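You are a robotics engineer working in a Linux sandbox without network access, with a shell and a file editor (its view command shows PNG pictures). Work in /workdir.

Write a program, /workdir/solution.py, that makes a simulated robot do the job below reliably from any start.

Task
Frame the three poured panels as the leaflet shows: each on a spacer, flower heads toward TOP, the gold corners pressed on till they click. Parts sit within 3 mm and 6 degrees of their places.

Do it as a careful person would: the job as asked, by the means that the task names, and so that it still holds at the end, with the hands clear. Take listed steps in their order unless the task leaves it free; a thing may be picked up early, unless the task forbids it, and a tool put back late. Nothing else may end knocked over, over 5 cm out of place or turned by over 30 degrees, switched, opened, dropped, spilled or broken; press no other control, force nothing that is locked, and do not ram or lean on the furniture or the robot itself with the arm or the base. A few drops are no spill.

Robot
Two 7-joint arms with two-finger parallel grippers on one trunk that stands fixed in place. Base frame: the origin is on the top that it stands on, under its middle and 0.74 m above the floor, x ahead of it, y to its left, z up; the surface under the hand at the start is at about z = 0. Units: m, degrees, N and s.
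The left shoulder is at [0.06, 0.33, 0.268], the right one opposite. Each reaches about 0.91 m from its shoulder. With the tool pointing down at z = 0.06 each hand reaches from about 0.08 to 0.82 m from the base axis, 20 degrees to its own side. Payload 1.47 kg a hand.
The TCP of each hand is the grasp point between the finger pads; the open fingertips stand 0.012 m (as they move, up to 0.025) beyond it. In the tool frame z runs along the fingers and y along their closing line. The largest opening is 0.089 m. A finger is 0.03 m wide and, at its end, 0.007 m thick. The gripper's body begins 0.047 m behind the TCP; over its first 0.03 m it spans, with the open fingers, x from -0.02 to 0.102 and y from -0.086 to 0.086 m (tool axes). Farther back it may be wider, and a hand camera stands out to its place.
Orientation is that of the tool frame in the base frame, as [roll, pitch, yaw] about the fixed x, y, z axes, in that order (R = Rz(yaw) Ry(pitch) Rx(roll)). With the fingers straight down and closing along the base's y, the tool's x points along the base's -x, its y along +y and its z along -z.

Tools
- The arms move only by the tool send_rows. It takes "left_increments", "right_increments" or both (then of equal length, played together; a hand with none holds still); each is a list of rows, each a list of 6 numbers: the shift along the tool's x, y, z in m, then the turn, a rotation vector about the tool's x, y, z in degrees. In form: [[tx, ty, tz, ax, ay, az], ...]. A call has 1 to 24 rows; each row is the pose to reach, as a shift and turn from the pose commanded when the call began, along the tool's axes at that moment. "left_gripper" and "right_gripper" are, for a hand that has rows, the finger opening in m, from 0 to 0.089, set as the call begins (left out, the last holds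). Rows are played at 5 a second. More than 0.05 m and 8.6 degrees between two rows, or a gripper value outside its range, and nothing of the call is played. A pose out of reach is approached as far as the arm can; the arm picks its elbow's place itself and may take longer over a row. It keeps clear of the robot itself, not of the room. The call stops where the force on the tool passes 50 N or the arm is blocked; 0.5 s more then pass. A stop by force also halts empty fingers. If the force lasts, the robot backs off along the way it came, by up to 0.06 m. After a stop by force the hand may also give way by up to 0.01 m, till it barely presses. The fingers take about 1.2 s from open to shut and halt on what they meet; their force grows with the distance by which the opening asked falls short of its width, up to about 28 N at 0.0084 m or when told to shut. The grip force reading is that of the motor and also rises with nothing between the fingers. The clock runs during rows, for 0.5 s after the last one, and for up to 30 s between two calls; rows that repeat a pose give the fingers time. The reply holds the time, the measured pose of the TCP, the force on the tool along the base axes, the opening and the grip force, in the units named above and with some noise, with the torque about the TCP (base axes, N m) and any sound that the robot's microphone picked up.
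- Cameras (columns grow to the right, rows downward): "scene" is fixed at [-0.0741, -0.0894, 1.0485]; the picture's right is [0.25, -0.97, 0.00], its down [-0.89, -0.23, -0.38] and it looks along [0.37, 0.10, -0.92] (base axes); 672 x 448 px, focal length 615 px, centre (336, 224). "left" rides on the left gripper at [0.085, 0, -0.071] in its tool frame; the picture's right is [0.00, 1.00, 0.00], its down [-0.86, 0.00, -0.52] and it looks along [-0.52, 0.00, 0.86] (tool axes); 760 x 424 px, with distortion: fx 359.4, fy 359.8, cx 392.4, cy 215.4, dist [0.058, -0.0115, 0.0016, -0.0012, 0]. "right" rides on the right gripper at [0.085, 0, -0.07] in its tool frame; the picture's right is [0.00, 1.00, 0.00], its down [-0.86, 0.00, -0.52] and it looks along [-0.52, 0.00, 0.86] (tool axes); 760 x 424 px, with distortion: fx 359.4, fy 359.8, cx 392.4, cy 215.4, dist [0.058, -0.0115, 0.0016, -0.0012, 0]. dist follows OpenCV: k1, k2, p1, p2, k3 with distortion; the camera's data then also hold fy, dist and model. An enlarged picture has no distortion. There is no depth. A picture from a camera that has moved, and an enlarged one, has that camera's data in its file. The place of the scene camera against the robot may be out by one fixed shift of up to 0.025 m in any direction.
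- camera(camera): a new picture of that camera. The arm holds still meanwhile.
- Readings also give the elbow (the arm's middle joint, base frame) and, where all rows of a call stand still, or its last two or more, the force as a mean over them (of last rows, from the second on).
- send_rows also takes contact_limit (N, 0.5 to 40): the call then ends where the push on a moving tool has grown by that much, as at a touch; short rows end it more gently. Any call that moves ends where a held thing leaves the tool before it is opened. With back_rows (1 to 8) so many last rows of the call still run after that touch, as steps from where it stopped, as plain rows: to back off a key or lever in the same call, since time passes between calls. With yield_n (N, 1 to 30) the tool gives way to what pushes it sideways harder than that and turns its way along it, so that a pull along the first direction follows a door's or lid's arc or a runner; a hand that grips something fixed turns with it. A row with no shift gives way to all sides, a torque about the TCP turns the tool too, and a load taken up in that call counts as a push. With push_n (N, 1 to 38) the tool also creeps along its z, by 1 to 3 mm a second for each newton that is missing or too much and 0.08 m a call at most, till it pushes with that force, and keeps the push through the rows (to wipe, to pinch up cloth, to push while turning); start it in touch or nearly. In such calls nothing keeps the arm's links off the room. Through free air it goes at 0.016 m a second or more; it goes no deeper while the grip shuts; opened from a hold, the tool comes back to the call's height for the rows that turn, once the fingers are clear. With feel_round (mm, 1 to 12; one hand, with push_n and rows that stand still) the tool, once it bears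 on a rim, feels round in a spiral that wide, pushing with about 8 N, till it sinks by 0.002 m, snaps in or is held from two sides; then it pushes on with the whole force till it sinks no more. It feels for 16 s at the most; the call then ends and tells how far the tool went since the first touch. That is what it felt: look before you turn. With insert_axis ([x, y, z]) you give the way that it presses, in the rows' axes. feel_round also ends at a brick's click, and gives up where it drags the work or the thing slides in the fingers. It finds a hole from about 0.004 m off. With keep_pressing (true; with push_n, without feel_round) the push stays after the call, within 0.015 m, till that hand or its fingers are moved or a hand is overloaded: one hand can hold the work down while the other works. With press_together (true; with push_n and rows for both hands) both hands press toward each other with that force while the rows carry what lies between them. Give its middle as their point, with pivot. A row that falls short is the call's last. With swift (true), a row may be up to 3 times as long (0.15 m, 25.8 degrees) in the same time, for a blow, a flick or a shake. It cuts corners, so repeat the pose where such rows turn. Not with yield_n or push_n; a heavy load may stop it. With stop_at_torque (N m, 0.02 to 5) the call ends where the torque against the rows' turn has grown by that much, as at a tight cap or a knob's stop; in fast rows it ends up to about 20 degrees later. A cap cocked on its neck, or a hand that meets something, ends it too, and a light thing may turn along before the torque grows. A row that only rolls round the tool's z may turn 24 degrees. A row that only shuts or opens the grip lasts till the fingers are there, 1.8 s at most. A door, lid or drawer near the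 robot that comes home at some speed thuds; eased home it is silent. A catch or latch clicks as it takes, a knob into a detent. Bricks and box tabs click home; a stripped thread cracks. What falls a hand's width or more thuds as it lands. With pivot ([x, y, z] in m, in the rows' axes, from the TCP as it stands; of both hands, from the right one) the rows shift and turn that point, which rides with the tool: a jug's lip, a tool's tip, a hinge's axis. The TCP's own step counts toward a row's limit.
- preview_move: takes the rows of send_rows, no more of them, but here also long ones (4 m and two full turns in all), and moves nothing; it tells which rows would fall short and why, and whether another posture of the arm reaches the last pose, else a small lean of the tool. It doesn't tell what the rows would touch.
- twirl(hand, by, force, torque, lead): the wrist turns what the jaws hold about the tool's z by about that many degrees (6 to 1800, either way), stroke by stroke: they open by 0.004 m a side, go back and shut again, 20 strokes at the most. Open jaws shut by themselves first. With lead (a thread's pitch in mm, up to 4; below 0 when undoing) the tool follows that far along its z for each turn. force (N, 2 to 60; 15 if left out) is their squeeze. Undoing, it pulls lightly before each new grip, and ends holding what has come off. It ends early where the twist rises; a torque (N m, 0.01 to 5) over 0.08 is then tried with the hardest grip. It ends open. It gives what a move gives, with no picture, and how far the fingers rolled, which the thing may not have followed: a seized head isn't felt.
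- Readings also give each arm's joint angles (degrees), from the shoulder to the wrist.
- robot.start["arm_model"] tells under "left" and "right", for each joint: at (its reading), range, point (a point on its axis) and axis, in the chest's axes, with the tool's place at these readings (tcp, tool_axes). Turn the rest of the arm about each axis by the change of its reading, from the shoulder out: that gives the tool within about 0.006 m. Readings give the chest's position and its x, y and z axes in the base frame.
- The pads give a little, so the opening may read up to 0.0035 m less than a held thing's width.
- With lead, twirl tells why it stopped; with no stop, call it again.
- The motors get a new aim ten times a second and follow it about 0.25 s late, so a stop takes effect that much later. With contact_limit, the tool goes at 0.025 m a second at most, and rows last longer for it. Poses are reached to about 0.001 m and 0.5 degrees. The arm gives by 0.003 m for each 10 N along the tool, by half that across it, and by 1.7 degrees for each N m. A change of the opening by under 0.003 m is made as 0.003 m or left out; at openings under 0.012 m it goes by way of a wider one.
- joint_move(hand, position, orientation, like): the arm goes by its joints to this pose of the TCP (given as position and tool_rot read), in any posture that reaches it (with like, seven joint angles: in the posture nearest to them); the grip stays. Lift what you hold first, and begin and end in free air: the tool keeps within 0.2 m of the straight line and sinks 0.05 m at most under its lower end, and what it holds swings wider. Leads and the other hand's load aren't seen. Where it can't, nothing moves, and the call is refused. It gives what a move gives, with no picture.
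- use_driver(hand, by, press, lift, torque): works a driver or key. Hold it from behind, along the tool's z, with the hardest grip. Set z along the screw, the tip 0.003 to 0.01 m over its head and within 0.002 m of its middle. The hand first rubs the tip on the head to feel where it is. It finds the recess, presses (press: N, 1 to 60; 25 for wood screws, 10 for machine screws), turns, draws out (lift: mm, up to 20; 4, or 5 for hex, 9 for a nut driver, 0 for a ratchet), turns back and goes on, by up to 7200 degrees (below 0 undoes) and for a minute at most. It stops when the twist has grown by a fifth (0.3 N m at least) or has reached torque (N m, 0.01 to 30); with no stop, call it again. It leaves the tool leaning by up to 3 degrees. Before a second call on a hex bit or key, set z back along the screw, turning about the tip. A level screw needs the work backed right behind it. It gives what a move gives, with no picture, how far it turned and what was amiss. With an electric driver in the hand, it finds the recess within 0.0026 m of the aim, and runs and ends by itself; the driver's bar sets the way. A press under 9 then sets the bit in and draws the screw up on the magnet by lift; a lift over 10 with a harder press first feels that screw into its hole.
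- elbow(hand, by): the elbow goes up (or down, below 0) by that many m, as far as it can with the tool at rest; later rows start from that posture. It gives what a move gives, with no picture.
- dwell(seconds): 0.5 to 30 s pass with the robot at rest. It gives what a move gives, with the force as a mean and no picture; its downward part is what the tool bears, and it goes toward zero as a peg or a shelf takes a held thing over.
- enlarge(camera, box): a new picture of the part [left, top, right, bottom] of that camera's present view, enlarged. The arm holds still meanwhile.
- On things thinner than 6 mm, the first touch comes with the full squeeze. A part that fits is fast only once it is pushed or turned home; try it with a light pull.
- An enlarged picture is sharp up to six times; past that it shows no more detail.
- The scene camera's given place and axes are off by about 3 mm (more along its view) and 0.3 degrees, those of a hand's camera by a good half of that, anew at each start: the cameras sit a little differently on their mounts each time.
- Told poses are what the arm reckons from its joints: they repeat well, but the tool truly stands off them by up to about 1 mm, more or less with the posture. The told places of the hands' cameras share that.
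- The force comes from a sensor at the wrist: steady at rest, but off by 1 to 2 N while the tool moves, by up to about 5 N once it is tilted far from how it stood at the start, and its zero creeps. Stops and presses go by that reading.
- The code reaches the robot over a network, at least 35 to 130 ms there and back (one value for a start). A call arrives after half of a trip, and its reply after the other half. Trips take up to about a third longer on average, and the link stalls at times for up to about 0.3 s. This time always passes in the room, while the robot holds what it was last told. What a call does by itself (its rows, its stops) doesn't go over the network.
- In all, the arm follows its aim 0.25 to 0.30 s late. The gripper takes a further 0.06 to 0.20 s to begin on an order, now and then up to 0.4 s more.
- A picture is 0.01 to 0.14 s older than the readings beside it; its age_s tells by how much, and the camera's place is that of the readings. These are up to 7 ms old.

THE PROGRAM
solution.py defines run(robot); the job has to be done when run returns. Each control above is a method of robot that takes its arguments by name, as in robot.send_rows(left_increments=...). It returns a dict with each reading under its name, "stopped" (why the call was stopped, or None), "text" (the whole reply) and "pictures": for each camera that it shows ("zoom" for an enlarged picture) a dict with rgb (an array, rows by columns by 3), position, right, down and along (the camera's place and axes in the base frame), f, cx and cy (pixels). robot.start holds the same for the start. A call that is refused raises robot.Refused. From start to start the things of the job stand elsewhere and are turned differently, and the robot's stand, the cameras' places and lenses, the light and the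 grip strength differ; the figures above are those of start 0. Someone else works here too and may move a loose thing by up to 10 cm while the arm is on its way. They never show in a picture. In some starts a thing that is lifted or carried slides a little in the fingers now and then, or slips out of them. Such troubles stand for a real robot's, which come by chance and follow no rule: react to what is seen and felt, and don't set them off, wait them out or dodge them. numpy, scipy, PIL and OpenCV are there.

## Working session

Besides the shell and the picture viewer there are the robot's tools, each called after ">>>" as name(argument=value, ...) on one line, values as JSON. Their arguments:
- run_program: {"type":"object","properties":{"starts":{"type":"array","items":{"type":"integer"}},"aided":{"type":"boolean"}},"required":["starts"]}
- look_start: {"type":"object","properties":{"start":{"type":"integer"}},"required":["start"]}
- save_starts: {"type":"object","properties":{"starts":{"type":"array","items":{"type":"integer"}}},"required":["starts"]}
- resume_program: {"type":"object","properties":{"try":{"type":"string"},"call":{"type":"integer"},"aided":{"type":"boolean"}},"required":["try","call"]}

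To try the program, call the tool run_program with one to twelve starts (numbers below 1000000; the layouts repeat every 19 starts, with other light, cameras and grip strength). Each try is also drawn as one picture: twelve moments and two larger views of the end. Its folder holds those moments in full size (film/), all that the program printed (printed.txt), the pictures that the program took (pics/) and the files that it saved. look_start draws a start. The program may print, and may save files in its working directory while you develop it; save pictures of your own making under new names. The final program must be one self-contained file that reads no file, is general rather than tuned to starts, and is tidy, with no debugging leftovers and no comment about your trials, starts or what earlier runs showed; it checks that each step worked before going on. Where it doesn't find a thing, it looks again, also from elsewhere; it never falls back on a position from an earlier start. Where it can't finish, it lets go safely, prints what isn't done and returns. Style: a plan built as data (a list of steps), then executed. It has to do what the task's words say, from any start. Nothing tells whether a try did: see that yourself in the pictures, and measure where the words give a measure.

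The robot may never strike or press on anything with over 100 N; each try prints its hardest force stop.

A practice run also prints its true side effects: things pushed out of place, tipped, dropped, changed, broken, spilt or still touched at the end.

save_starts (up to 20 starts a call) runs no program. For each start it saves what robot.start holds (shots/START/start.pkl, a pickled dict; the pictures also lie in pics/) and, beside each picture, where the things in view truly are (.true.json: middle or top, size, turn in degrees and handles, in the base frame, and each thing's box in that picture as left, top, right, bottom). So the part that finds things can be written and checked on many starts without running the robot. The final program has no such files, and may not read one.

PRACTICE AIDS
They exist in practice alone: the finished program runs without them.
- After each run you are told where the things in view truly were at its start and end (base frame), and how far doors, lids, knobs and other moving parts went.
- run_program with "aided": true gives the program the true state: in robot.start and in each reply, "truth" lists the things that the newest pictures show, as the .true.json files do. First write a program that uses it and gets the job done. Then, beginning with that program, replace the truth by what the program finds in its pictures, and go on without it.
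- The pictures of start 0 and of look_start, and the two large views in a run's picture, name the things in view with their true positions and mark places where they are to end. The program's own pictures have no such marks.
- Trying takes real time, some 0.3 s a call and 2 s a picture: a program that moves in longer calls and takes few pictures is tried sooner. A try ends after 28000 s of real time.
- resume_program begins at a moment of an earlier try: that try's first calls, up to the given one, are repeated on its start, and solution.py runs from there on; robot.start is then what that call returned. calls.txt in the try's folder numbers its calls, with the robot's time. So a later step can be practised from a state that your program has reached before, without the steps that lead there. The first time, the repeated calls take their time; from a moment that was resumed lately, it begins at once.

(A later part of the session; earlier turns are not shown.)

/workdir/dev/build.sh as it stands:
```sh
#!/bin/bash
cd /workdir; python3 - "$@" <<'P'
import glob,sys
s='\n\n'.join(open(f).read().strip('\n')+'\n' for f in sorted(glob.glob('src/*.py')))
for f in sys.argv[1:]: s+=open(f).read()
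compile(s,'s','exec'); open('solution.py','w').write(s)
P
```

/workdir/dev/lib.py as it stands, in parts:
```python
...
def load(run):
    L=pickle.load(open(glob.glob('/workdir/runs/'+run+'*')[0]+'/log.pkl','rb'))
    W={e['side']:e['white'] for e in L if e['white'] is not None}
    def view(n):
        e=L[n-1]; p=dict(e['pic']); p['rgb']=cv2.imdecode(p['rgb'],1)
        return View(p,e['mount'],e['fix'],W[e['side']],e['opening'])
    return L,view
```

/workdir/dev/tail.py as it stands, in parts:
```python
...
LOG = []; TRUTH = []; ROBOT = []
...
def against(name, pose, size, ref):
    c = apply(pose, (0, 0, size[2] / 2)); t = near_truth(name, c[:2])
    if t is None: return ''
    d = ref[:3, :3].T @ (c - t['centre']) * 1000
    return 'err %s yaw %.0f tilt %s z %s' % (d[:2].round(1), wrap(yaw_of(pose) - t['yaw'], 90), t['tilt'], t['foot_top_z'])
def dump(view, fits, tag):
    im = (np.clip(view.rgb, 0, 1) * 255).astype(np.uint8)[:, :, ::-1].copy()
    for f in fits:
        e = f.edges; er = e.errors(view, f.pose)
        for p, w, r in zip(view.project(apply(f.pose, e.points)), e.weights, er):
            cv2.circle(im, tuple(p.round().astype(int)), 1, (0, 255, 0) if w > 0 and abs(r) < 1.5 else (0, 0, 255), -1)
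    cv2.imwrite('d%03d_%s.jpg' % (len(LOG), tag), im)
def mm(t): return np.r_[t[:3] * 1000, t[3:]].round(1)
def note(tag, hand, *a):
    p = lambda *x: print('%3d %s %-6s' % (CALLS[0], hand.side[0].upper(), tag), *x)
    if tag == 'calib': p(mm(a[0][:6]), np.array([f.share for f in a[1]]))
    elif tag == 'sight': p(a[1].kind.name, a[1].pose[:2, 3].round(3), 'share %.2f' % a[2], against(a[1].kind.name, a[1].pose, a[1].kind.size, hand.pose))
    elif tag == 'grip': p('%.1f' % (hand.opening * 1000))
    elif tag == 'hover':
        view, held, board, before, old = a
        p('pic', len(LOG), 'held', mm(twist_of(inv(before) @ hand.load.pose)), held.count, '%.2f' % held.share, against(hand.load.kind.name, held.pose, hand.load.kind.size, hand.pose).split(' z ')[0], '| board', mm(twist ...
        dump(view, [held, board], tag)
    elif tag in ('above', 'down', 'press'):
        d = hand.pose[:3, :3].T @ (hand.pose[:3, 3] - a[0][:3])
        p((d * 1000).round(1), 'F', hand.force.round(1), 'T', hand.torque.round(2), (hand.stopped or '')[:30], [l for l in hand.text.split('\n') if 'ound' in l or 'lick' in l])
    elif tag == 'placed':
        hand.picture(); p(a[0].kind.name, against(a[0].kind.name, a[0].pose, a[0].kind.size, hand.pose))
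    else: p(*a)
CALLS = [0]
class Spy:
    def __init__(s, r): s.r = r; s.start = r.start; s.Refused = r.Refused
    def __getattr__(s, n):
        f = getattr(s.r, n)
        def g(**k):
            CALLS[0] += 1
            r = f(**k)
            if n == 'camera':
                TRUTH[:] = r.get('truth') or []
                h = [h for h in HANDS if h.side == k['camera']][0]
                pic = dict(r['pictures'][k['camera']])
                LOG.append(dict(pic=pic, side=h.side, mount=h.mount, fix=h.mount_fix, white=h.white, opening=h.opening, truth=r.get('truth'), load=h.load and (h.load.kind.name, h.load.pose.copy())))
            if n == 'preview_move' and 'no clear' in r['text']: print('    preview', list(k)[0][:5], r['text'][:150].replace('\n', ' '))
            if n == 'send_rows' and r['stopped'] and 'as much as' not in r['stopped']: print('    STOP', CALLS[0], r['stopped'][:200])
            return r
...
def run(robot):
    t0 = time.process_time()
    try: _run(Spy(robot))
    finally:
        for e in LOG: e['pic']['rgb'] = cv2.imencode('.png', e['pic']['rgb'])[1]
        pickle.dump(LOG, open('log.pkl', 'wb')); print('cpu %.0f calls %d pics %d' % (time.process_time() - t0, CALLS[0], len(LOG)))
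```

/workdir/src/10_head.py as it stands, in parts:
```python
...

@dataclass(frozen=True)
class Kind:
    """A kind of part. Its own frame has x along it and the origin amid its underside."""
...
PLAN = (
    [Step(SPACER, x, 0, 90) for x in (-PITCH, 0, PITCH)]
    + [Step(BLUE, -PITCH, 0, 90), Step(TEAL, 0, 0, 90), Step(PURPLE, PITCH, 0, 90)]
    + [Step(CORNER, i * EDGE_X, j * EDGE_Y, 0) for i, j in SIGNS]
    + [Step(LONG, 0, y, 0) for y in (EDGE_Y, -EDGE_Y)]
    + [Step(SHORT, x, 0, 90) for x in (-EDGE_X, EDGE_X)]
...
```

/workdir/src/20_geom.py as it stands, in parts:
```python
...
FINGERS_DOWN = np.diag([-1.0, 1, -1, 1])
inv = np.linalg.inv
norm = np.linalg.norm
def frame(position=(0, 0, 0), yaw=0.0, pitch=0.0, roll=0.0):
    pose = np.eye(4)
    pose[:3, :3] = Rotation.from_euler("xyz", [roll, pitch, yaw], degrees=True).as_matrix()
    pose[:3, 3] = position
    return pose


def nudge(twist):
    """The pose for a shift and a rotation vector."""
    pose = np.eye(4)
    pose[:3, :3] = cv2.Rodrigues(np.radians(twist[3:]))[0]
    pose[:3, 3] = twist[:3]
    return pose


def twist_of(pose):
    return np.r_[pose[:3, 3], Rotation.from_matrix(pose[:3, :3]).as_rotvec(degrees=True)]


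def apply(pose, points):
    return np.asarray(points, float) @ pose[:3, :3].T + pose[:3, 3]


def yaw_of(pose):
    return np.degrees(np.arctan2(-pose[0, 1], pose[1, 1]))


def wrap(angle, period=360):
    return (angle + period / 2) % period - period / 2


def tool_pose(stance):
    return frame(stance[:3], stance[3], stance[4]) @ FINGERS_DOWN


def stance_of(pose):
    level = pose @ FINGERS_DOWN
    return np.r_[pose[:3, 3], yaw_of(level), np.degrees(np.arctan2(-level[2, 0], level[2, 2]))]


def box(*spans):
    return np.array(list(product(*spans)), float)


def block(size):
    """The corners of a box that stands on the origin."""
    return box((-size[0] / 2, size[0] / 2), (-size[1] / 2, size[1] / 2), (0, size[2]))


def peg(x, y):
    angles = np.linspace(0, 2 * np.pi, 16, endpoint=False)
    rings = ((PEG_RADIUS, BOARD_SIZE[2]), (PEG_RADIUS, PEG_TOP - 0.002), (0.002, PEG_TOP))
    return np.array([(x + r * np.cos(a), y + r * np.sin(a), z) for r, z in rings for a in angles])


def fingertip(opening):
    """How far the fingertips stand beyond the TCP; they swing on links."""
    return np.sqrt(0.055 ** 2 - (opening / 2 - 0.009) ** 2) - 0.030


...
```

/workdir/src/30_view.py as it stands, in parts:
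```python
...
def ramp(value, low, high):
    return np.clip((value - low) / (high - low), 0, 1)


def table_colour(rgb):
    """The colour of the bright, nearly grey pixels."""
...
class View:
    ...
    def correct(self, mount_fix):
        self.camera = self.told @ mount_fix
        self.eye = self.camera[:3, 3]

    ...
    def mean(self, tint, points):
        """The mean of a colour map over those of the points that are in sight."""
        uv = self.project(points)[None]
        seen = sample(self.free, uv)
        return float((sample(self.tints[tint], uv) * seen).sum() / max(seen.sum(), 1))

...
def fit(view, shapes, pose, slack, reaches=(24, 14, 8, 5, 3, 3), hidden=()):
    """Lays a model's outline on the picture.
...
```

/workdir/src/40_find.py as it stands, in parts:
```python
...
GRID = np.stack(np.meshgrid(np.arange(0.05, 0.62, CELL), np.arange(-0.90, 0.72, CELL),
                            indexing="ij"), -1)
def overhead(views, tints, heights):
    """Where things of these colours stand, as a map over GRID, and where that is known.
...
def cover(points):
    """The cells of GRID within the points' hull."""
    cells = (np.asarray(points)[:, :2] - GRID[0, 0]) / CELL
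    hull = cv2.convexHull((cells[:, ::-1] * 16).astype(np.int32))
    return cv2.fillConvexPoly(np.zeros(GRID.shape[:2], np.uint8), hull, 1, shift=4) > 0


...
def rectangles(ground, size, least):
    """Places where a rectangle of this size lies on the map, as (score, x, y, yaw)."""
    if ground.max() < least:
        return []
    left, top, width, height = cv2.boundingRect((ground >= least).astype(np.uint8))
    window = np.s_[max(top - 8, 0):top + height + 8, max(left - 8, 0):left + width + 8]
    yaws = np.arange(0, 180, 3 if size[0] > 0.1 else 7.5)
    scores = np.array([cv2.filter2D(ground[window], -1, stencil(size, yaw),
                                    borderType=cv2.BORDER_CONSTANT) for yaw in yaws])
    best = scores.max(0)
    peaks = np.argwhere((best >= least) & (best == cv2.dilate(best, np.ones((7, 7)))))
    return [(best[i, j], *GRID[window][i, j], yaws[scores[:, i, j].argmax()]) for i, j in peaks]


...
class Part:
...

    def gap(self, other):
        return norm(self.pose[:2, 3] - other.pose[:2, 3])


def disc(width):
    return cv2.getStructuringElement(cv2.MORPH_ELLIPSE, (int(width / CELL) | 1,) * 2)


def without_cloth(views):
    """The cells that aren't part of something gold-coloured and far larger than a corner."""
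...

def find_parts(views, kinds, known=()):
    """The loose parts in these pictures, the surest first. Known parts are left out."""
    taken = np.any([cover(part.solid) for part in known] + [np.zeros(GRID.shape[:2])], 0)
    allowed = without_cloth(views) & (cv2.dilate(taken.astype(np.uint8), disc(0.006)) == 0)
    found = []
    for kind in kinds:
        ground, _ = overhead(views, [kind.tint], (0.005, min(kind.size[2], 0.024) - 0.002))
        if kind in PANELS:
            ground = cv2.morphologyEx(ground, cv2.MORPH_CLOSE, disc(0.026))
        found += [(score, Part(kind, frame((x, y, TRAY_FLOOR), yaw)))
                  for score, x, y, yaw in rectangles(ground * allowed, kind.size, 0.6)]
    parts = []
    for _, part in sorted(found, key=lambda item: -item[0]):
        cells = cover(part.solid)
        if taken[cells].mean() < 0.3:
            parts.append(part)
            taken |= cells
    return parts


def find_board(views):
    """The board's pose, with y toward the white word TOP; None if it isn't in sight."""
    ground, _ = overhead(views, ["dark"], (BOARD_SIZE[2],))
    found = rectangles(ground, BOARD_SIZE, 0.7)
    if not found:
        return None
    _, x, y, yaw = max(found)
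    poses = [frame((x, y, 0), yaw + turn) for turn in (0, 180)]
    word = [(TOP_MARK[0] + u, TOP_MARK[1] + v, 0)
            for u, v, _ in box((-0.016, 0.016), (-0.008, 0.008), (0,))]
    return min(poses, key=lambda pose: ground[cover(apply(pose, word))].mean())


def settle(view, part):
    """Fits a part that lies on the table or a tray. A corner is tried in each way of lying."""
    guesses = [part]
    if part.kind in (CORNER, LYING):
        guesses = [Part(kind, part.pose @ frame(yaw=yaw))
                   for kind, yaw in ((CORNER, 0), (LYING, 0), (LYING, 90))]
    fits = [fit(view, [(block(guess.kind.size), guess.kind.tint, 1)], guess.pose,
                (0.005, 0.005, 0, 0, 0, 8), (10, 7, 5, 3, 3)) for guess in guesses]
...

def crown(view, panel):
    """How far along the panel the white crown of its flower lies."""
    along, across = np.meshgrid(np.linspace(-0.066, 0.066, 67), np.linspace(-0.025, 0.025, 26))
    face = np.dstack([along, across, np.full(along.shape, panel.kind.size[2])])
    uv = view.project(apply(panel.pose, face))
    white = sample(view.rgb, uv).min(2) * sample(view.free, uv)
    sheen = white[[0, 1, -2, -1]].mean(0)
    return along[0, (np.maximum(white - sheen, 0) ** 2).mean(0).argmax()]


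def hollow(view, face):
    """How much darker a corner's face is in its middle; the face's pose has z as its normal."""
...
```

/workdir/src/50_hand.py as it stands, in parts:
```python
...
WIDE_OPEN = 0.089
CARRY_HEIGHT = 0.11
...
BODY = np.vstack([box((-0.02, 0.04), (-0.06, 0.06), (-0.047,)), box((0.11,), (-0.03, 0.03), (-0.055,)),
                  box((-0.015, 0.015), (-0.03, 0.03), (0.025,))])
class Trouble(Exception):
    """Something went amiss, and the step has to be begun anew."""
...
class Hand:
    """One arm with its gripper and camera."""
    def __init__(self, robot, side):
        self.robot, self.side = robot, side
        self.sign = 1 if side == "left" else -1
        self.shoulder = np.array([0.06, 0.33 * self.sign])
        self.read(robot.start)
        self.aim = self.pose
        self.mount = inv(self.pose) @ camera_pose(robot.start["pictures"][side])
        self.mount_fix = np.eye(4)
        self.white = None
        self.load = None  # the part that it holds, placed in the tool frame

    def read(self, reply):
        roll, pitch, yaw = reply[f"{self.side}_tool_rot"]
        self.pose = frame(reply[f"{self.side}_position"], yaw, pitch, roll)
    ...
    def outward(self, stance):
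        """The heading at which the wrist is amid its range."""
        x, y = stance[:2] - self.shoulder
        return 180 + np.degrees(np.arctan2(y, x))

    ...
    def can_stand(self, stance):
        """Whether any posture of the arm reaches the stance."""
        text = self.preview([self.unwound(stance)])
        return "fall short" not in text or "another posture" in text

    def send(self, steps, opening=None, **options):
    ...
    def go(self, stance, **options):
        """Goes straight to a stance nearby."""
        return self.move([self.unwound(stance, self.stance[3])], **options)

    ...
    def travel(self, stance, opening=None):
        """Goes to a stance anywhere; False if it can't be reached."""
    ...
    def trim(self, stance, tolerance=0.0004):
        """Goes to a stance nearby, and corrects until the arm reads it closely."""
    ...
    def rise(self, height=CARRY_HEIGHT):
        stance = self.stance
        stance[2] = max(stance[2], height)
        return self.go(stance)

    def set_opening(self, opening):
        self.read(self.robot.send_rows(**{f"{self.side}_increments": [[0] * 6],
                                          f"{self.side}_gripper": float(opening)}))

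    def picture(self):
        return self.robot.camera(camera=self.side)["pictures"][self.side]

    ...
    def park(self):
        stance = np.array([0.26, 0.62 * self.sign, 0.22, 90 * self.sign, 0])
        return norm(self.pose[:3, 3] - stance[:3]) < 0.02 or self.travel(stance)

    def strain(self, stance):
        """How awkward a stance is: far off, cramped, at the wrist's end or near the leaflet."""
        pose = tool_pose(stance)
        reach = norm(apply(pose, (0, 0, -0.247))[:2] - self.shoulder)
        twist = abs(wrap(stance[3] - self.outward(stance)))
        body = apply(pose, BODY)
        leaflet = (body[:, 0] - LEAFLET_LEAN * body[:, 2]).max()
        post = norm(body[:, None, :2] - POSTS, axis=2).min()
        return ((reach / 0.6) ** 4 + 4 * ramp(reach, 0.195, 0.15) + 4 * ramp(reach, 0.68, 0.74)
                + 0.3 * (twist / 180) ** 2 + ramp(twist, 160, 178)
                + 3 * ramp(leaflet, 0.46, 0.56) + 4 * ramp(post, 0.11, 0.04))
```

View /workdir/view/a.png

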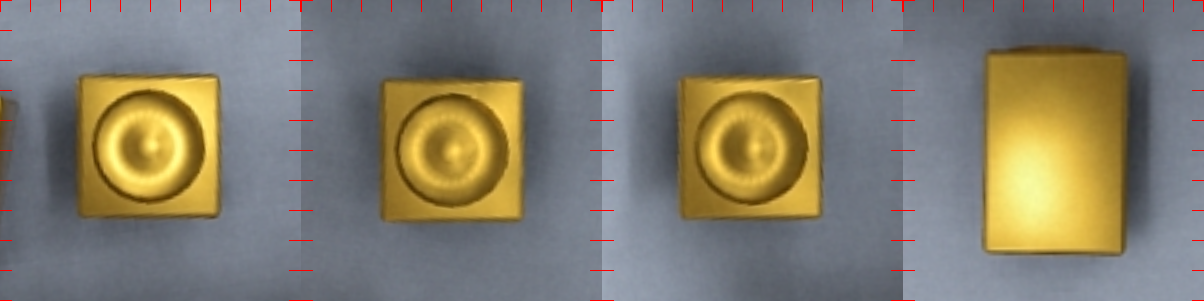

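```bash
cd /workdir; python3 - <<'E'
p='src/10_head.py'; s=open(p).read()
a=s.index('@dataclass(frozen=True)\nclass Kind'); b=s.index('@dataclass(frozen=True)\nclass Step')
s=s[:a]+'''@dataclass(frozen=True, eq=False)
class Kind:
    """A kind of part. Its own frame has x along it and the origin amid its underside."""
    name: str
    size: tuple
    tint: str         # the colour map that shows it
    seat: float       # height of its underside when it is home
    entry: float      # height of its underside when it meets what guides it
    bite: float       # how far the fingertips reach down its sides
    hold: float = 0   # how far from its middle it is taken, so that the camera sees an end
    aside: float = 0  # how far beside its place it hovers, so that the camera sees its pegs


BOARD_SIZE = (0.274, 0.216, 0.012)
PEG_TOP, PEG_RADIUS = 0.023, 0.003
EDGE_X, EDGE_Y, PITCH = 0.124, 0.0955, 0.071
FRAME_TOP = 0.046
TOP_MARK = ((-0.016, 0.016), (0.067, 0.083), (0,))
SIGNS = list(product((-1, 1), repeat=2))
PEGS = np.array([(i * x, j * y) for i, j in SIGNS for x, y in
                 ((EDGE_X, EDGE_Y), (0.0803, EDGE_Y), (EDGE_X, 0.0552), (PITCH, 0.040))]
                + [(0, -0.040), (0, 0.040)])
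TRAY_FLOOR = 0.004

SPACER = Kind("spacer", (0.112, 0.034, 0.014), "warm", 0.012, PEG_TOP, 0.010)
BLUE, TEAL, PURPLE = PANELS = [
    Kind(f"{tint} panel", (0.140, 0.055, 0.016), tint, 0.020, 0.026, 0.011)
    for tint in ("blue", "teal", "purple")]
CORNER = Kind("corner", (0.024, 0.024, 0.034), "gold", 0.012, PEG_TOP, 0.019)
INVERTED = replace(CORNER)
LYING = replace(CORNER, size=(0.034, 0.024, 0.024), bite=0.015)
CROSSWISE = replace(LYING, size=(0.024, 0.035, 0.024))
LONG = Kind("long moulding", (0.222, 0.018, 0.024), "warm", 0.012, FRAME_TOP, 0.014, 0.040, 0.025)
SHORT = replace(LONG, name="short moulding", size=(0.165, 0.018, 0.024), hold=0.014)
KINDS = [SPACER, *PANELS, CORNER, LYING, LONG, SHORT]


'''+s[b:]
open(p,'w').write(s)

p='src/40_find.py'; s=open(p).read()
s=s.replace("yaws = np.arange(0, 180, 3 if size[0] > 0.1 else 7.5)","yaws = np.linspace(0, 180, int(18 + 300 * size[0]), endpoint=False)")
s=s.replace('''@dataclass
class Part:''','''@dataclass(eq=False)
class Part:''')
s=s.replace('''    def gap(self, other):
        return norm(self.pose[:2, 3] - other.pose[:2, 3])
''','''    def distance(self, other):
        return norm(self.pose[:2, 3] - other.pose[:2, 3])

    def gap(self, points):
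        """How far the nearest of the points stays outside it."""
        half = np.array(self.kind.size) / 2
        return (np.abs(apply(inv(self.pose), points) - (0, 0, half[2])) - half).max(1).min()
''')
a=s.index('def find_parts'); b=s.index('def crown')
s=s[:a]+'''def find_parts(views, kinds, known=()):
    """The loose parts in these pictures, the surest first. Known parts are left out."""
    taken = np.zeros(GRID.shape[:2], np.uint8)
    for part in known:
        taken |= cover(part.solid) & (part.kind not in PANELS)
    allowed = without_cloth(views) & (cv2.dilate(taken, disc(0.006)) == 0)
    found = []
    for kind in kinds:
        ground, _ = overhead(views, [kind.tint], (0.005, min(kind.size[2], 0.024) - 0.002))
        if kind in PANELS:
            ground = cv2.morphologyEx(ground, cv2.MORPH_CLOSE, disc(0.026))
        else:
            ground *= allowed
        found += [(score, Part(kind, frame((x, y, TRAY_FLOOR), yaw)))
                  for score, x, y, yaw in rectangles(ground, kind.size, 0.6)]
    parts = []
    for _, part in sorted(found, key=lambda item: -item[0]):
        cells = cover(part.solid)
        if part.kind in PANELS or taken[cells].mean() < 0.3:
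            parts.append(part)
            taken |= cells & (part.kind not in PANELS)
    return parts


def find_board(views, last=None):
    """The board's pose, with y toward the word TOP; None if it isn't in sight.

    Once parts may hide the word, the last pose tells which way round it lies.
    """
    tints = ["dark"] if last is None else ["dark", "warm"] + [panel.tint for panel in PANELS]
    ground, _ = overhead(views, tints, (BOARD_SIZE[2],))
    found = rectangles(ground, BOARD_SIZE, 0.65)
    if not found:
        return None
    _, x, y, yaw = max(found)
    poses = [frame((x, y, 0), yaw + turn) for turn in (0, 180)]
    if last is None:
        return min(poses, key=lambda pose: ground[cover(apply(pose, box(*TOP_MARK)))].mean())
    return max(poses, key=lambda pose: pose[:3, 0] @ last[:3, 0])


def shape_of(kind):
    return [(block(kind.size), kind.tint, 1)]


PEG_SHAPES = [(peg(*place), "warm", 1) for place in PEGS]
BOARD_SHAPES = PEG_SHAPES + [(block(BOARD_SIZE), "dark", 0.25)]


def fit_board(view, pose, hidden=(), slack=(0.003, 0.003, 0, 0, 0, 0.5)):
    """Fits the board, or gives None. The pegs lead, since shadows blur the outline from afar."""
    pegs = fit(view, PEG_SHAPES, pose, slack, (12, 8, 5, 3), hidden)
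    if len(pegs.edges.weights) >= 10 and pegs.share < 0.5:
        return None
    return fit(view, BOARD_SHAPES, pegs.pose, slack, (3, 3), hidden)


def fit_held(view, load):
    """Fits the part between the fingers, which may have slid along the pads."""
    slack = (0.001, 0.0005, 0.002, 0, 0, 0.3) if load.kind is CORNER else (0.003, 0.0005, 0.003, 0, 2, 0.3)
    return fit(view, shape_of(load.kind), view.tool @ load.pose, slack)


def settle(view, part):
    """Fits a part seen from straight above. A corner is tried in each way of lying."""
    guesses = [part]
    if part.kind.name == CORNER.name:
        guesses = [Part(kind, part.pose @ frame(yaw=yaw))
                   for kind, yaw in ((CORNER, 0), (LYING, 0), (LYING, 90))]
    fits = [fit(view, shape_of(guess.kind), guess.pose, (0.005, 0.005, 0, 0, 0, 8), (10, 7, 5, 3, 3))
            for guess in guesses]
    best = int(np.argmax([found.share for found in fits]))
    part = Part(guesses[best].kind, fits[best].pose)
    if part.kind in PANELS and crown(view, part) < 0:
        part.pose = part.pose @ frame(yaw=180)
    if part.kind is CORNER and hollow(view, part.pose @ frame((0, 0, CORNER.size[2]))) > 0.6:
        part.kind = INVERTED
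    return part, [found.share for found in fits]


'''+s[b:]
open(p,'w').write(s)

p='src/50_hand.py'; s=open(p).read()
s=s.replace('''        self.load = None  # the part that it holds, placed in the tool frame
''','''        self.load = None    # the part that it holds, placed in the tool frame
        self.origin = None  # the stance at which it took that part
        self.failed = []    # stances that didn't work
''')
s=s.replace('''        return ((reach / 0.6) ** 4''','''        failures = sum(norm(old[:2] - stance[:2]) < 0.008 and abs(wrap(old[3] - stance[3])) < 15
                       for old in self.failed)
        return (3 * failures + (reach / 0.6) ** 4''')
open(p,'w').write(s)
E
cat > src/60_job.py <<'E'
# ------------------------------------------------------------------ the job

SURVEY = {"right": (-0.705, -0.525, -0.345, -0.165), "left": (0.485, 0.305, 0.125)}
HOVER = 0.058          # height of a held part's underside while its place is measured
TIP_LEANS = (60, -30)  # the hand leans from one to the other to stand a corner up
TRIES = 8
FRAME = Kind("frame", (*BOARD_SIZE[:2], FRAME_TOP), "dark", 0, 0, 0)


def pinch(pose, lean, width):
    """The stance that has the middle of its fingertips at the pose's origin."""
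    return stance_of(pose @ frame(pitch=lean) @ frame((0, 0, fingertip(width))) @ FINGERS_DOWN)


def tip_drop(lean):
    """How far a leaning fingertip's edge hangs below its middle."""
    return 0.015 * abs(np.sin(np.radians(lean)))


def lifted(stance, by):
    return stance + (0, 0, by, 0, 0)


def turns_of(part):
    return range(0, 360, 90 if part.kind.name == CORNER.name else 180)


@dataclass(frozen=True)
class Way:
    """A way to carry a part: the hand, the turns of part and place to it, and the grip."""
    hand: Hand
    first: int
    second: int
    shift: float
    lean: float

    def held(self, part):
        """The part with its x along the hand's heading."""
        kind = CROSSWISE if part.kind is LYING and self.first % 180 else part.kind
        return Part(kind, part.pose @ frame(yaw=self.first))

    def grasp(self, part):
        kind = part.kind
        tips = (-kind.hold - self.shift, 0, kind.size[2] - kind.bite + tip_drop(self.lean))
        return pinch(part.pose @ frame(tips), self.lean, kind.size[1])


def lookout(part, turn):
    """The stance whose camera has the whole of a part straight below, between open fingers."""
    pose, length = part.pose @ frame(yaw=turn), part.kind.size[0]
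    x, y, _ = apply(pose, (0.056 - max(length / 2 - 0.055, 0), 0, 0))
    return np.array([x, y, CARRY_HEIGHT + 0.16 * length, yaw_of(pose), 20])


def tipping(part, leans):
    """The stances that take a corner at one lean and set it down at the other."""
    length, width, _ = part.kind.size
    first, second = (tip_drop(lean) + 0.004 for lean in leans)
    along = np.sign(leans[0]) * (second - length / 2)
    return [pinch(part.pose @ frame((along, 0, height)), lean, width)
            for height, lean in zip((first, second), leans)]


def finger_room(stance, width, others):
    """The gap between other parts and the outsides of fingers that are shut on this width."""
    sides = box(np.linspace(-0.015, 0.015, 5), (-1, 1), (0,))
    fingers = np.vstack([sides * (1, width / 2 + out, 1) for out in (0.002, 0.008)])
    points = apply(tool_pose(stance), fingers + (0, 0, fingertip(width)))
    return min([part.gap(points) for part in others], default=1)


class Job:
    def __init__(self, robot):
        self.hands = [Hand(robot, side) for side in SURVEY]
        self.board = None
        self.loose = []
        self.done = []
        self.spare_room = None  # where the spacers and panels lay; corners are stood up there

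    def place_of(self, step):
        return self.board @ frame((step.x, step.y, step.kind.seat), step.yaw)

    @property
    def placed(self):
        """The parts on the board, but for spacers that a panel covers."""
        covered = [step.x for step in self.done if step.kind in PANELS]
        return [Part(step.kind, self.place_of(step)) for step in self.done
                if not (step.kind is SPACER and step.x in covered)]

    def clear_for(self, hand):
        for other in self.hands:
            if other is not hand and not other.park():
                raise Trouble(f"the {other.side} arm can't get out of the way")

    # ---- looking

    def survey(self):
        views = []
        for hand in self.hands:
            self.clear_for(hand)
            pictures = [hand.picture() for y in SURVEY[hand.side]
                        if hand.travel([0.3, y, 0.26, 90 * hand.sign, 20], opening=WIDE_OPEN)]
            if hand.white is None:
                hand.white = np.median([table_colour(p["rgb"]) for p in pictures], 0)
            views += [hand.view(picture) for picture in pictures]
        board = find_board(views, self.board)
        if board is None:
            raise Trouble("the board isn't in sight")
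        if self.board is None or norm(apply(board, PEGS[0].tolist() + [0]) - apply(self.board, PEGS[0].tolist() + [0])) > 0.008:
            self.board = board
        kinds = [kind for kind in KINDS if kind not in PANELS or all(step.kind is not kind for step in self.done)]
        self.loose = find_parts(views, kinds, self.placed)
        if self.spare_room is None:
            self.spare_room = np.median([part.pose[:2, 3] for part in self.loose
                                         if part.kind in (SPACER, *PANELS)], 0)
        note("survey", hand, self)

    def calibrate(self, hand):
        """Finds how the camera truly sits on the hand, from the board seen from three sides."""
        self.clear_for(hand)
        middle, views = self.board[:3, 3], []
        for turn in (-120, 0, 120):
            stance = np.r_[middle[:2], 0.19, hand.outward(middle) + turn, 20]
            if hand.travel(stance):
                views.append(hand.view())
        fits = [fit_board(view, self.board, slack=(0.005, 0.005, 0.003, 0.3, 0.3, 2)) for view in views]
        if not fits or None in fits:
            raise Trouble("the board's pegs don't show where they should")

        def moved(values):
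            return self.board @ frame((*values[6:8], 0), values[8])

        def errors(values):
            for view in views:
                view.correct(nudge(values[:6]))
            return np.concatenate(
                [found.edges.errors(view, moved(values)) * np.sqrt(found.edges.weights)
                 for view, found in zip(views, fits)] + [values[:3] / 0.002, values[3:6] / 0.2])

        scale = [0.001] * 3 + [0.1] * 3 + [0.001, 0.001, 0.1]
        values = least_squares(errors, np.zeros(9), loss="soft_l1", f_scale=0.7, x_scale=scale).x
        hand.mount_fix, self.board = nudge(values[:6]), moved(values)
        note("calib", hand, values, fits)

    def look_at(self, hand, part, turn):
        """A view straight down on a part, if possible with the hand turned to it as asked."""
        self.clear_for(hand)
        turns = sorted(turns_of(part), key=lambda t: hand.strain(lookout(part, t)) + 0.5 * (t != turn))
        if not any(hand.travel(lookout(part, t), opening=WIDE_OPEN) for t in turns):
            raise Trouble(f"the {hand.side} hand can't get above the {part.kind.name}")
        return hand.view()

    def sight(self, hand, part, turn):
        """Brings what is known of a loose part up to date."""
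        for _ in range(2):
            view = self.look_at(hand, part, turn)
            kinds = [kind for kind in KINDS if kind.tint == part.kind.tint]
            seen = [other for other in find_parts([view], kinds, self.placed)
                    if other.kind.name == part.kind.name]
            if not seen:
                raise Trouble(f"the {part.kind.name} isn't where it was")
            found, shares = settle(view, min(seen, key=part.distance))
            note("sight", hand, view, found, shares)
            moved = part.distance(found)
            part.kind, part.pose = found.kind, found.pose
            if moved < 0.012:
                break

    # ---- choosing

    def ways(self, part, place):
        """All ways to bring a part to a place, the easiest first, each with its two stances."""
        others = [other for other in self.loose if other is not part]
        shifts = (0,) if part.kind.name == CORNER.name else (0, 0.015)
        symmetry = 360 if part.kind in PANELS else 90 if part.kind in (CORNER, INVERTED) else 180
        ways = []
        for options in product(self.hands, turns_of(part), turns_of(part), shifts, (0, 15, -15)):
            way = Way(*options)
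            if (way.first - way.second) % symmetry:
                continue
            held = way.held(part)
            take, put = way.grasp(held), way.grasp(Part(held.kind, place @ frame(yaw=way.second)))
            cost = (way.hand.strain(take) + way.hand.strain(put) + 20 * way.shift + abs(way.lean) / 10
                    + (held.kind is CROSSWISE)
                    + 6 * ramp(finger_room(take, held.kind.size[1], others), 0.007, 0))
            ways.append((cost, way, take, put))
        return sorted(ways, key=lambda item: item[0])

    def choose(self, part, place):
        for cost, way, take, put in self.ways(part, place)[:24]:
            self.clear_for(way.hand)
            if way.hand.can_stand(take) and way.hand.can_stand(put):
                note("way", way.hand, part.kind.name, way.first, way.second, way.shift, way.lean, round(cost, 1))
                return way
        raise Trouble(f"no arm can bring the {part.kind.name} to its place")

    def stage(self, part):
        """The hand and the place that suit best for standing a corner up."""
        others = [other for other in self.loose if other is not part] + [Part(FRAME, self.board)]

        def cost(option):
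            hand, place = option
            stances = tipping(Part(LYING, place), TIP_LEANS)
            body = np.vstack([apply(tool_pose(stance), BODY) for stance in stances])
            return (sum(hand.strain(stance) for stance in stances)
                    + 6 * ramp(min(other.gap(body) for other in others), 0.04, 0)
                    + 10 * norm(place[:2, 3] - self.spare_room))

        spots = self.spare_room + box((-0.03, 0, 0.03), (-0.03, 0, 0.03))
        return min(((hand, frame((*spot, TRAY_FLOOR), yaw))
                    for hand, spot, yaw in product(self.hands, spots, range(0, 360, 30))), key=cost)

    # ---- taking and setting down

    def take(self, hand, part, stance, opening):
        above = lifted(stance, 0.045)
        if not (hand.travel(above, opening=opening) and hand.trim(above, 0.001)
                and hand.go(stance, contact_limit=6)):
            hand.failed.append(stance)
            note("bump", hand, hand.pose[:3, 3] - stance[:3], hand.force, hand.stopped)
            raise Trouble(f"the fingers can't get round the {part.kind.name}")
        hand.set_opening(0)
        if abs(hand.opening - part.kind.size[1]) > 0.003:
            note("grip", hand)
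            hand.set_opening(max(opening, min(hand.opening + 0.008, WIDE_OPEN)))
            raise Trouble(f"the fingers missed the {part.kind.name}")
        centred = (inv(hand.pose) @ part.pose)[:3, 3] * (1, 0, 1)
        hand.load = Part(part.kind, frame(centred, pitch=-stance[4]) @ FINGERS_DOWN)
        hand.origin = stance

    def carry(self, hand, stance):
        arrived = hand.travel(stance)
        if hand.opening < hand.load.kind.size[1] - 0.004:
            name, hand.load = hand.load.kind.name, None
            raise Trouble(f"the {name} slipped out of the fingers")
        if not arrived:
            hand.failed.append(stance)
            raise Trouble(f"the {hand.side} arm can't carry the {hand.load.kind.name} there")

    def release(self, hand, gap=0.012):
        hand.set_opening(hand.load.kind.size[1] + gap)
        hand.load = None
        hand.rise()

    def set_down(self, hand, stance):
        """Lowers the held part till it stands, and lets go."""
        hand.go(lifted(stance, 0.012), contact_limit=6)
        hand.go(lifted(stance, -0.008), contact_limit=4, shift=0.002)
        note("set", hand, hand.pose[:3, 3] - stance[:3])
        self.release(hand)

    def fetch(self, part, place):
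        """Takes up a part so that it can be put on the place; None if it lies otherwise than thought."""
        kind, looked = part.kind, []
        way = self.choose(part, place)
        while way.hand not in looked:
            looked.append(way.hand)
            self.sight(way.hand, part, way.first)
            if part.kind is not kind:
                return None
            way = self.choose(part, place)
        held = way.held(part)
        stance, width = way.grasp(held), held.kind.size[1]
        room = finger_room(stance, width, [other for other in self.loose if other is not part])
        self.take(way.hand, held, stance, width + np.clip(2 * room - 0.006, 0.006, 0.014))
        return way

    def stand_up(self, part):
        """Brings a corner to the spare room and tips it a quarter turn, its hole downward."""
        hand, place = self.stage(part)
        symmetry = 180 if part.kind is LYING else 90
        if (norm(part.pose[:2, 3] - place[:2, 3]) > 0.02
                or abs(wrap(yaw_of(part.pose) - yaw_of(place), symmetry)) > 15):
            way = self.fetch(part, place)
            if way is None:
                return
            stance = way.grasp(Part(way.hand.load.kind, place @ frame(yaw=way.second)))
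            self.carry(way.hand, lifted(stance, 0.04))
            self.set_down(way.hand, stance)
            part.pose = place
        self.sight(hand, part, round(wrap(yaw_of(place) - yaw_of(part.pose)) / 90) % 4 * 90)
        turn = wrap(yaw_of(place) - yaw_of(part.pose))
        turn -= wrap(turn, 180 if part.kind is LYING else 90)
        part.pose = part.pose @ frame(yaw=turn)
        if part.kind is CORNER or abs(wrap(yaw_of(place) - yaw_of(part.pose))) > 15 or norm(part.pose[:2, 3] - place[:2, 3]) > 0.02:
            return
        leans = TIP_LEANS
        if part.kind is LYING:
            if not hand.travel(lifted(tipping(part, leans[::-1])[0], 0.06)):
                raise Trouble("can't look at the corner's end")
            depth = hollow(hand.view(), part.pose @ frame((-LYING.size[0] / 2, 0, LYING.size[2] / 2), pitch=90))
            note("hollow", hand, round(depth, 2))
            if depth < 0.45:
                leans = leans[::-1]
        first, second = tipping(part, leans)
        self.take(hand, part, first, part.kind.size[1] + 0.014)
        hand.origin = np.r_[first[:4], first[4]]
        if not (hand.go(lifted(first, 0.03)) and hand.go(lifted(second, 0.03))):
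            hand.failed += [first, second]
            raise Trouble("can't tip the corner")
        self.set_down(hand, second)
        along = np.sign(leans[0]) * (tip_drop(leans[1]) + 0.004 - part.kind.size[0] / 2) + np.sign(leans[0]) * (tip_drop(leans[0]) + 0.004 - part.kind.size[2] / 2)
        part.kind, part.pose = CORNER if part.kind is LYING else LYING, part.pose @ frame((along, 0, 0))

    # ---- placing

    def insert(self, hand, stance_at):
        """Lowers the held part onto its pegs or its spacer; True if it went home."""
        kind = hand.load.kind
        hand.trim(stance_at(kind.entry + 0.004))
        hand.go(stance_at(kind.seat - 0.003), contact_limit=5, shift=0.002)
        note("down", hand, stance_at(kind.seat))
        left = hand.pose[2, 3] - stance_at(kind.seat)[2]
        if kind is CORNER:
            hand.send([hand.stance] * 3, push_n=32, feel_round=4)
            note("press", hand, stance_at(kind.seat))
            return "snap" in hand.text or "click" in hand.text
        if 0.002 < left < 0.011:
            hand.send([hand.stance] * 8, push_n=8, yield_n=2)
            note("press", hand, stance_at(kind.seat))
        return hand.pose[2, 3] - stance_at(kind.seat)[2] < 0.002

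    def seat(self, hand, step, turn):
        kind = step.kind

        def stance_at(height, aside=0):
            spot = np.array([step.x, step.y]) * (1 - aside / max(np.hypot(step.x, step.y), 0.01))
            return stance_of(self.board @ frame((*spot, height), step.yaw + turn) @ inv(hand.load.pose))

        for _ in range(4):
            self.carry(hand, stance_at(HOVER, kind.aside))
            view = hand.view()
            held = fit_held(view, hand.load)
            before = hand.load.pose
            hidden = [part.solid for part in self.placed] + [apply(held.pose, block(kind.size))]
            board = fit_board(view, self.board, hidden)
            note("hover", hand, view, held, board, before, self.board)
            if held.share < 0.5:
                raise Trouble(f"the {kind.name} has slid too far in the fingers")
            if board is None:
                raise Trouble("the board isn't where it was")
            hand.load.pose, self.board = inv(view.tool) @ held.pose, board.pose
            hand.go(stance_at(HOVER))
            if self.insert(hand, stance_at):
                self.release(hand, 0.006)
                return
        hand.failed.append(stance_at(kind.seat))
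        raise Trouble(f"the {kind.name} won't go home")

    def check(self, hand, step, turn):
        part = Part(step.kind, self.place_of(step))
        view = self.look_at(hand, part, turn)
        others = [other.solid for other in self.placed]
        board = fit_board(view, self.board, others + [part.solid])
        if board is None:
            raise Trouble("the board isn't where it was")
        self.board = board.pose
        found = fit(view, shape_of(step.kind), self.place_of(step), (0.002, 0.002, 0, 0, 0, 2), (6, 4, 3))
        error = twist_of(inv(self.place_of(step)) @ found.pose)
        note("check", hand, view, found, board, error, step)
        if found.share < 0.4 or norm(error[:2]) > 0.003 or abs(error[5]) > 5:
            raise Trouble(f"the {step.kind.name} isn't in its place")

    def do(self, step):
        """Carries out one step of the plan."""
        spares = [part for part in self.loose if part.kind.name == step.kind.name]
        missing = sum(other.kind is step.kind and other not in self.done for other in PLAN)
        if not spares:
            raise Trouble(f"no {step.kind.name} is in sight")
        part = min(spares[:missing], key=lambda part: self.ways(part, self.place_of(step))[0][0]
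                   + 20 * (part.kind is not step.kind) - 40 * (part.kind.name == CORNER.name and norm(part.pose[:2, 3] - self.spare_room) < 0.06))
        for _ in range(6):
            if part.kind is not step.kind:
                self.stand_up(part)
            elif way := self.fetch(part, self.place_of(step)):
                self.seat(way.hand, step, way.second)
                self.loose.remove(part)
                self.check(way.hand, step, way.second)
                self.done.append(step)
                return
        raise Trouble(f"the {step.kind.name} won't stand up")

    def let_go(self):
        """Puts back whatever is held, and lifts the hands."""
        for hand in self.hands:
            if hand.load is not None:
                hand.travel(lifted(hand.origin, 0.04))
                self.set_down(hand, hand.origin)
            hand.rise()


def run(robot):
    job = Job(robot)
    for hand in job.hands:
        stance = hand.stance
        hand.go([min(stance[0], 0.3), stance[1], 0.22, stance[3], 0])
    job.survey()
    for hand in job.hands[::-1]:
        job.calibrate(hand)
    for step in PLAN:
        for attempt in range(TRIES):
            try:
                if attempt:
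                    job.survey()
                job.do(step)
                break
            except Trouble as trouble:
                print("TROUBLE", trouble)
                job.let_go()
        else:
            print("GAVE UP", step.kind.name)
            break
    for hand in job.hands:
        hand.park()
E
python3 - <<'E'
p='/workdir/dev/tail.py'; s=open(p).read()
a=s.index('def note'); b=s.index('CALLS = [0]')
s=s[:a]+'''def note(tag, hand, *a):
    p = lambda *x: print('%3d/%d %s %-6s' % (CALLS[0], len(LOG), hand.side[0].upper(), tag), *x)
    if tag == 'calib': p(mm(a[0][:6]), np.array([f.share for f in a[1]]))
    elif tag == 'survey': p(a[0].board[:2, 3].round(3), round(yaw_of(a[0].board)), ' '.join('%s(%d,%d,%d)' % (q.kind.name[:3] + 'L' * (q.kind is LYING), *(q.pose[:2, 3] * 1000), yaw_of(q.pose)) for q in a[0].loose))
    elif tag == 'sight':
        k = a[1].kind
        p(k.name + ' L' * (k is LYING) + ' INV' * (k is INVERTED), (a[1].pose[:2, 3] * 1000).round(), np.array(a[2]), against(k.name, a[1].pose, k.size, hand.pose),
          'hollow %.2f' % hollow(a[0], a[1].pose @ frame((0, 0, .034))) if k in (CORNER, INVERTED) else 'crown %.3f' % crown(a[0], a[1]) if k in PANELS else '')
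    elif tag == 'grip': p('%.1f' % (hand.opening * 1000))
    elif tag == 'hover':
        view, held, board, before, old = a
        p(hand.load.kind.name[:6], mm(twist_of(inv(view.tool @ before) @ held.pose))[[0, 1, 2, 4, 5]], held.count, '%.2f' % held.share, against(hand.load.kind.name, held.pose, hand.load.kind.size, hand.pose).split(' z ')[0], '| board', *((mm(twist_of(inv(old) @ board.pose))[[0, 1, 5]], board.count, '%.2f' % board.share) if board else ('NONE',)))
        dump(view, [held] + [board] * bool(board), tag)
    elif tag in ('down', 'press'):
        d = hand.pose[:3, :3].T @ (hand.pose[:3, 3] - a[0][:3])
        p((d * 1000).round(1), 'F', hand.force.round(0), *[l for l in hand.text.split('\\n') if 'heard' in l or 'first touch' in l], (hand.stopped or '')[28:90] * (tag == 'press'))
    elif tag == 'check':
        view, found, board, error, step = a
        p(step.kind.name[:6], mm(error)[[0, 1, 5]], found.count, '%.2f' % found.share, 'board', board.count, against(step.kind.name, found.pose, step.kind.size, hand.pose)); dump(view, [found, board], tag)
    elif tag in ('set', 'bump'): p((a[0] * 1000).round(1), *a[1:])
    else: p(*a)
'''+s[b:]
s=s.replace('''if n == 'send_rows' and r['stopped'] and 'as much as' not in r['stopped']: print('    STOP', CALLS[0], r['stopped'][:200])''','''if n in ('send_rows', 'joint_move'):
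                if r['stopped'] and 'as much as' not in r['stopped'] and 'feel_round' not in k: print('    STOP', CALLS[0], n, r['stopped'][:200])
                if 'heard' in r['text'] and 'feel_round' not in k: print('    HEARD', CALLS[0], [l for l in r['text'].split('\\n') if 'heard' in l])''')
s=s.replace('''            r = f(**k)
''','''            try: r = f(**k)
            except s.r.Refused as e:
                print('    REFUSED', CALLS[0], n, k.get('hand'), np.array(k.get('position', [0])).round(2), np.array(k.get('orientation', [0])).round(), str(e)[:100]); raise
''')
s=s.replace("    finally:\n","    finally:\n        print('\\n' * 1500)\n") if False else s
open(p,'w').write(s)
E
cat > dev/show.sh <<'E'
#!/bin/bash
# show.sh RUN [all]
for d in /workdir/runs/$1*; do echo "== $d"; if [ "$2" = all ]; then cut -c1-190 $d/printed.txt; else grep "TROUBLE\|GAVE\|STOP\|HEARD\|REFUSED\|bump\|grip\|preview\|Error\|Traceback\|cpu\|NONE" $d/printed.txt | cut -c1-200; fi; done
E
chmod +x dev/show.sh; dev/build.sh dev/tail.py
```

```text
(no output)
```

>>> run_program(starts=[0], aided=true)

```text
start 0: the program ran to its end; ended at 1814 s after 1341 calls; force stops 0; side effects: none; picture: runs/017_start0/film.png
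truly, at the start (base frame, m): backing board middle [0.256, 0.023, 0.012], turned -22.0 degrees; spacer block middle [0.234, -0.212, 0.011], turned -90.0 degrees; blue canvas panel middle [0.388, -0.382, 0.012], turned -90.0 degrees; spacer block middle [0.234, -0.297, 0.011], turned -90.0 degrees; teal canvas panel middle [0.387, -0.212, 0.012], turned -90.0 degrees; spacer block middle [0.235, -0.382, 0.011], turned -90.0 degrees; purple canvas panel middle [0.387, -0.297, 0.012], turned -90.0 degrees; long moulding middle [0.312, 0.425, 0.016], turned -180.0 degrees; long moulding middle [0.312, 0.377, 0.016], turned -180.0 degrees; short moulding middle [0.312, 0.329, 0.016], turned -180.0 degrees; short moulding middle [0.312, 0.281, 0.016], turned -180.0 degrees; corner block middle [0.336, 0.208, 0.016], turned 166.0 degrees; corner block middle [0.293, 0.219, 0.016], turned -93.0 degrees; corner block middle [0.466, 0.23, 0.012], turned -179.0 degrees; corner block middle [0.424, 0.211, 0.016], turned 162.0 degrees; moulding tray middle [0.312, 0.325, 0.006], turned -90.0 degrees
truly, at the end (base frame, m): backing board middle [0.264, -0.016, 0.012], turned -18.0 degrees; blue canvas panel middle [0.197, 0.007, 0.028], turned -18.0 degrees; teal canvas panel middle [0.264, -0.015, 0.028], turned -18.0 degrees; purple canvas panel middle [0.331, -0.038, 0.028], turned -18.0 degrees; long moulding middle [0.312, 0.424, 0.016], turned 180.0 degrees; long moulding middle [0.294, 0.074, 0.024], turned 162.0 degrees; short moulding middle [0.312, 0.329, 0.016], turned 180.0 degrees; short moulding middle [0.312, 0.281, 0.016], turned 180.0 degrees; corner block middle [0.117, -0.068, 0.029], turned -18.0 degrees; corner block middle [0.177, 0.113, 0.029],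 turned 71.0 degrees; corner block middle [0.352, -0.146, 0.03], turned 156.0 degrees; corner block middle [0.411, 0.035, 0.029], turned -18.0 degrees; yellow t-shirt middle [0.265, 0.605, 0.022], its own corners (two of the hem, then the upper outer ends) [[0.315, 0.629, 0.003], [0.261, 0.599, 0.002], [0.232, 0.667, 0.001], [0.309, 0.49, 0.001]], the middle of its top edge [0.219, 0.57, 0.002], 22% lying open; moulding tray middle [0.312, 0.325, 0.006], turned -90.0 degrees; panel tray middle [0.32, -0.298, 0.006], turned -90.0 degrees
0. -0.  1.] 
977/106 R press  [-4.7 -3.3  0.9] F [ 2. -1.  0.] the right tool went since the first touch: [-0.005, -0.0036, -0.0012] heard: snap ): it sank and bears again, or is held from two sides; the com
982/107 R check  corner [ 0.2 -0.1  0.3] 47 0.87 board 118 err [-0.3 -1. ] yaw 0 tilt 0 z [0.012, 0.046]
989/107 L way    long moulding 180 180 0 0 0.2
994/108 L sight  long moulding [312. 377.] [1.] err [-0.2 -0.3] yaw -0 tilt 0 z [0.004, 0.028] 
996/108 L way    long moulding 180 180 0 0 0.2
1010/109 L hover  long m [ 0.7 -0.1 -1.9  1.  -0. ] 73 0.88 err [0.6 0.5] yaw 0 tilt 0 | board [ 2.2  0.4 -0.1] 132 0.94
1013/109 L down   [ -0.   -0.5 -33.7] F [0. 1. 0.] 
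1017/110 L hover  long m [-0.1 -0.  -0.8  0.6 -0. ] 77 0.88 err [0.5 0.3] yaw -0 tilt 1 | board [-0.1 -0.3 -0. ] 133 0.90
1020/110 L down   [ -0.1   0.4 -33.9] F [-0.  0.  1.] 
1024/111 L hover  long m [-0.  -0.  -0.3  0.2 -0. ] 77 0.88 err [0.6 0.7] yaw -0 tilt 1 | board [-0.   0.2  0. ] 131 0.90
1030/111 L down   [-0.6 -0.  -0.1] F [-0.  0.  0.] 
1035/112 L check  long m [ 0.  -0.3 -0.1] 138 0.69 board 163 err [0.2 0.1] yaw -0 tilt 0 z [0.012, 0.036]
1037/112 L way    long moulding 180 180 0 0 0.6
1042/113 L sight  long moulding [312. 425.] [0.96] err [-0.2  0.5] yaw -0 tilt 0 z [0.004, 0.028] 
1044/113 L way    long moulding 180 180 0 0 0.6
1058/114 L hover  long m [ 0.3 -0.3 -1.1  0.2 -0.1] 74 0.91 err [0.9 0.6] yaw -0 tilt 0 | board [0.3 0.1 0.1] 64 0.94
1063/114 L down   [-0.3 -0.2 -9.2] F [0. 1. 0.] 
1064/114 L press  [ 0.2 -0.4 -4.4] F [1. 2. 5.] 
1068/115 L hover  long m [-0.  -0.1 -0.6  0.3 -0.1] 74 0.88 err [1.1 0.2] yaw 0 tilt 1 | board [-0.3 -0.   0.2] 73 0.96
1071/115 L down   [ -0.3   0.5 -34.3] F [-0.  1.  0.] 
1075/116 L hover  long m [ 0.  -0.1 -0.3  0.1 -0. ] 76 0.88 err [1.  0.3] yaw 0 tilt 1 | board [-0.3 -0.2  0. ] 69 0.93
1078/116 L down   [-0.4 -0.3 -8.6] F [-0.  1. -0.] 
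1079/116 L press  [-0.2 -0.3 -3.4] F [-1.  3.  7.] 
    HEARD 1080 ['heard: pop']
1083/117 L hover  long m [ 0.  -0.  -0.1 -0.1 -0. ] 74 0.86 err [0.5 0. ] yaw 0 tilt 1 | board [-1.3  1.7 -0.6] 72 0.97
1086/117 L down   [  0.6  -0.  -34.4] F [ 0.  0. -0.] 
TROUBLE the long moulding won't go home
1096/117 L set    [0.5 0.2 0.2]
TROUBLE the board isn't in sight
TROUBLE the board isn't in sight
TROUBLE the board isn't in sight
TROUBLE the board isn't in sight
TROUBLE the board isn't in sight
TROUBLE the board isn't in sight
TROUBLE the board isn't in sight
GAVE UP long moulding
cpu 47 calls 1341 pics 166
```

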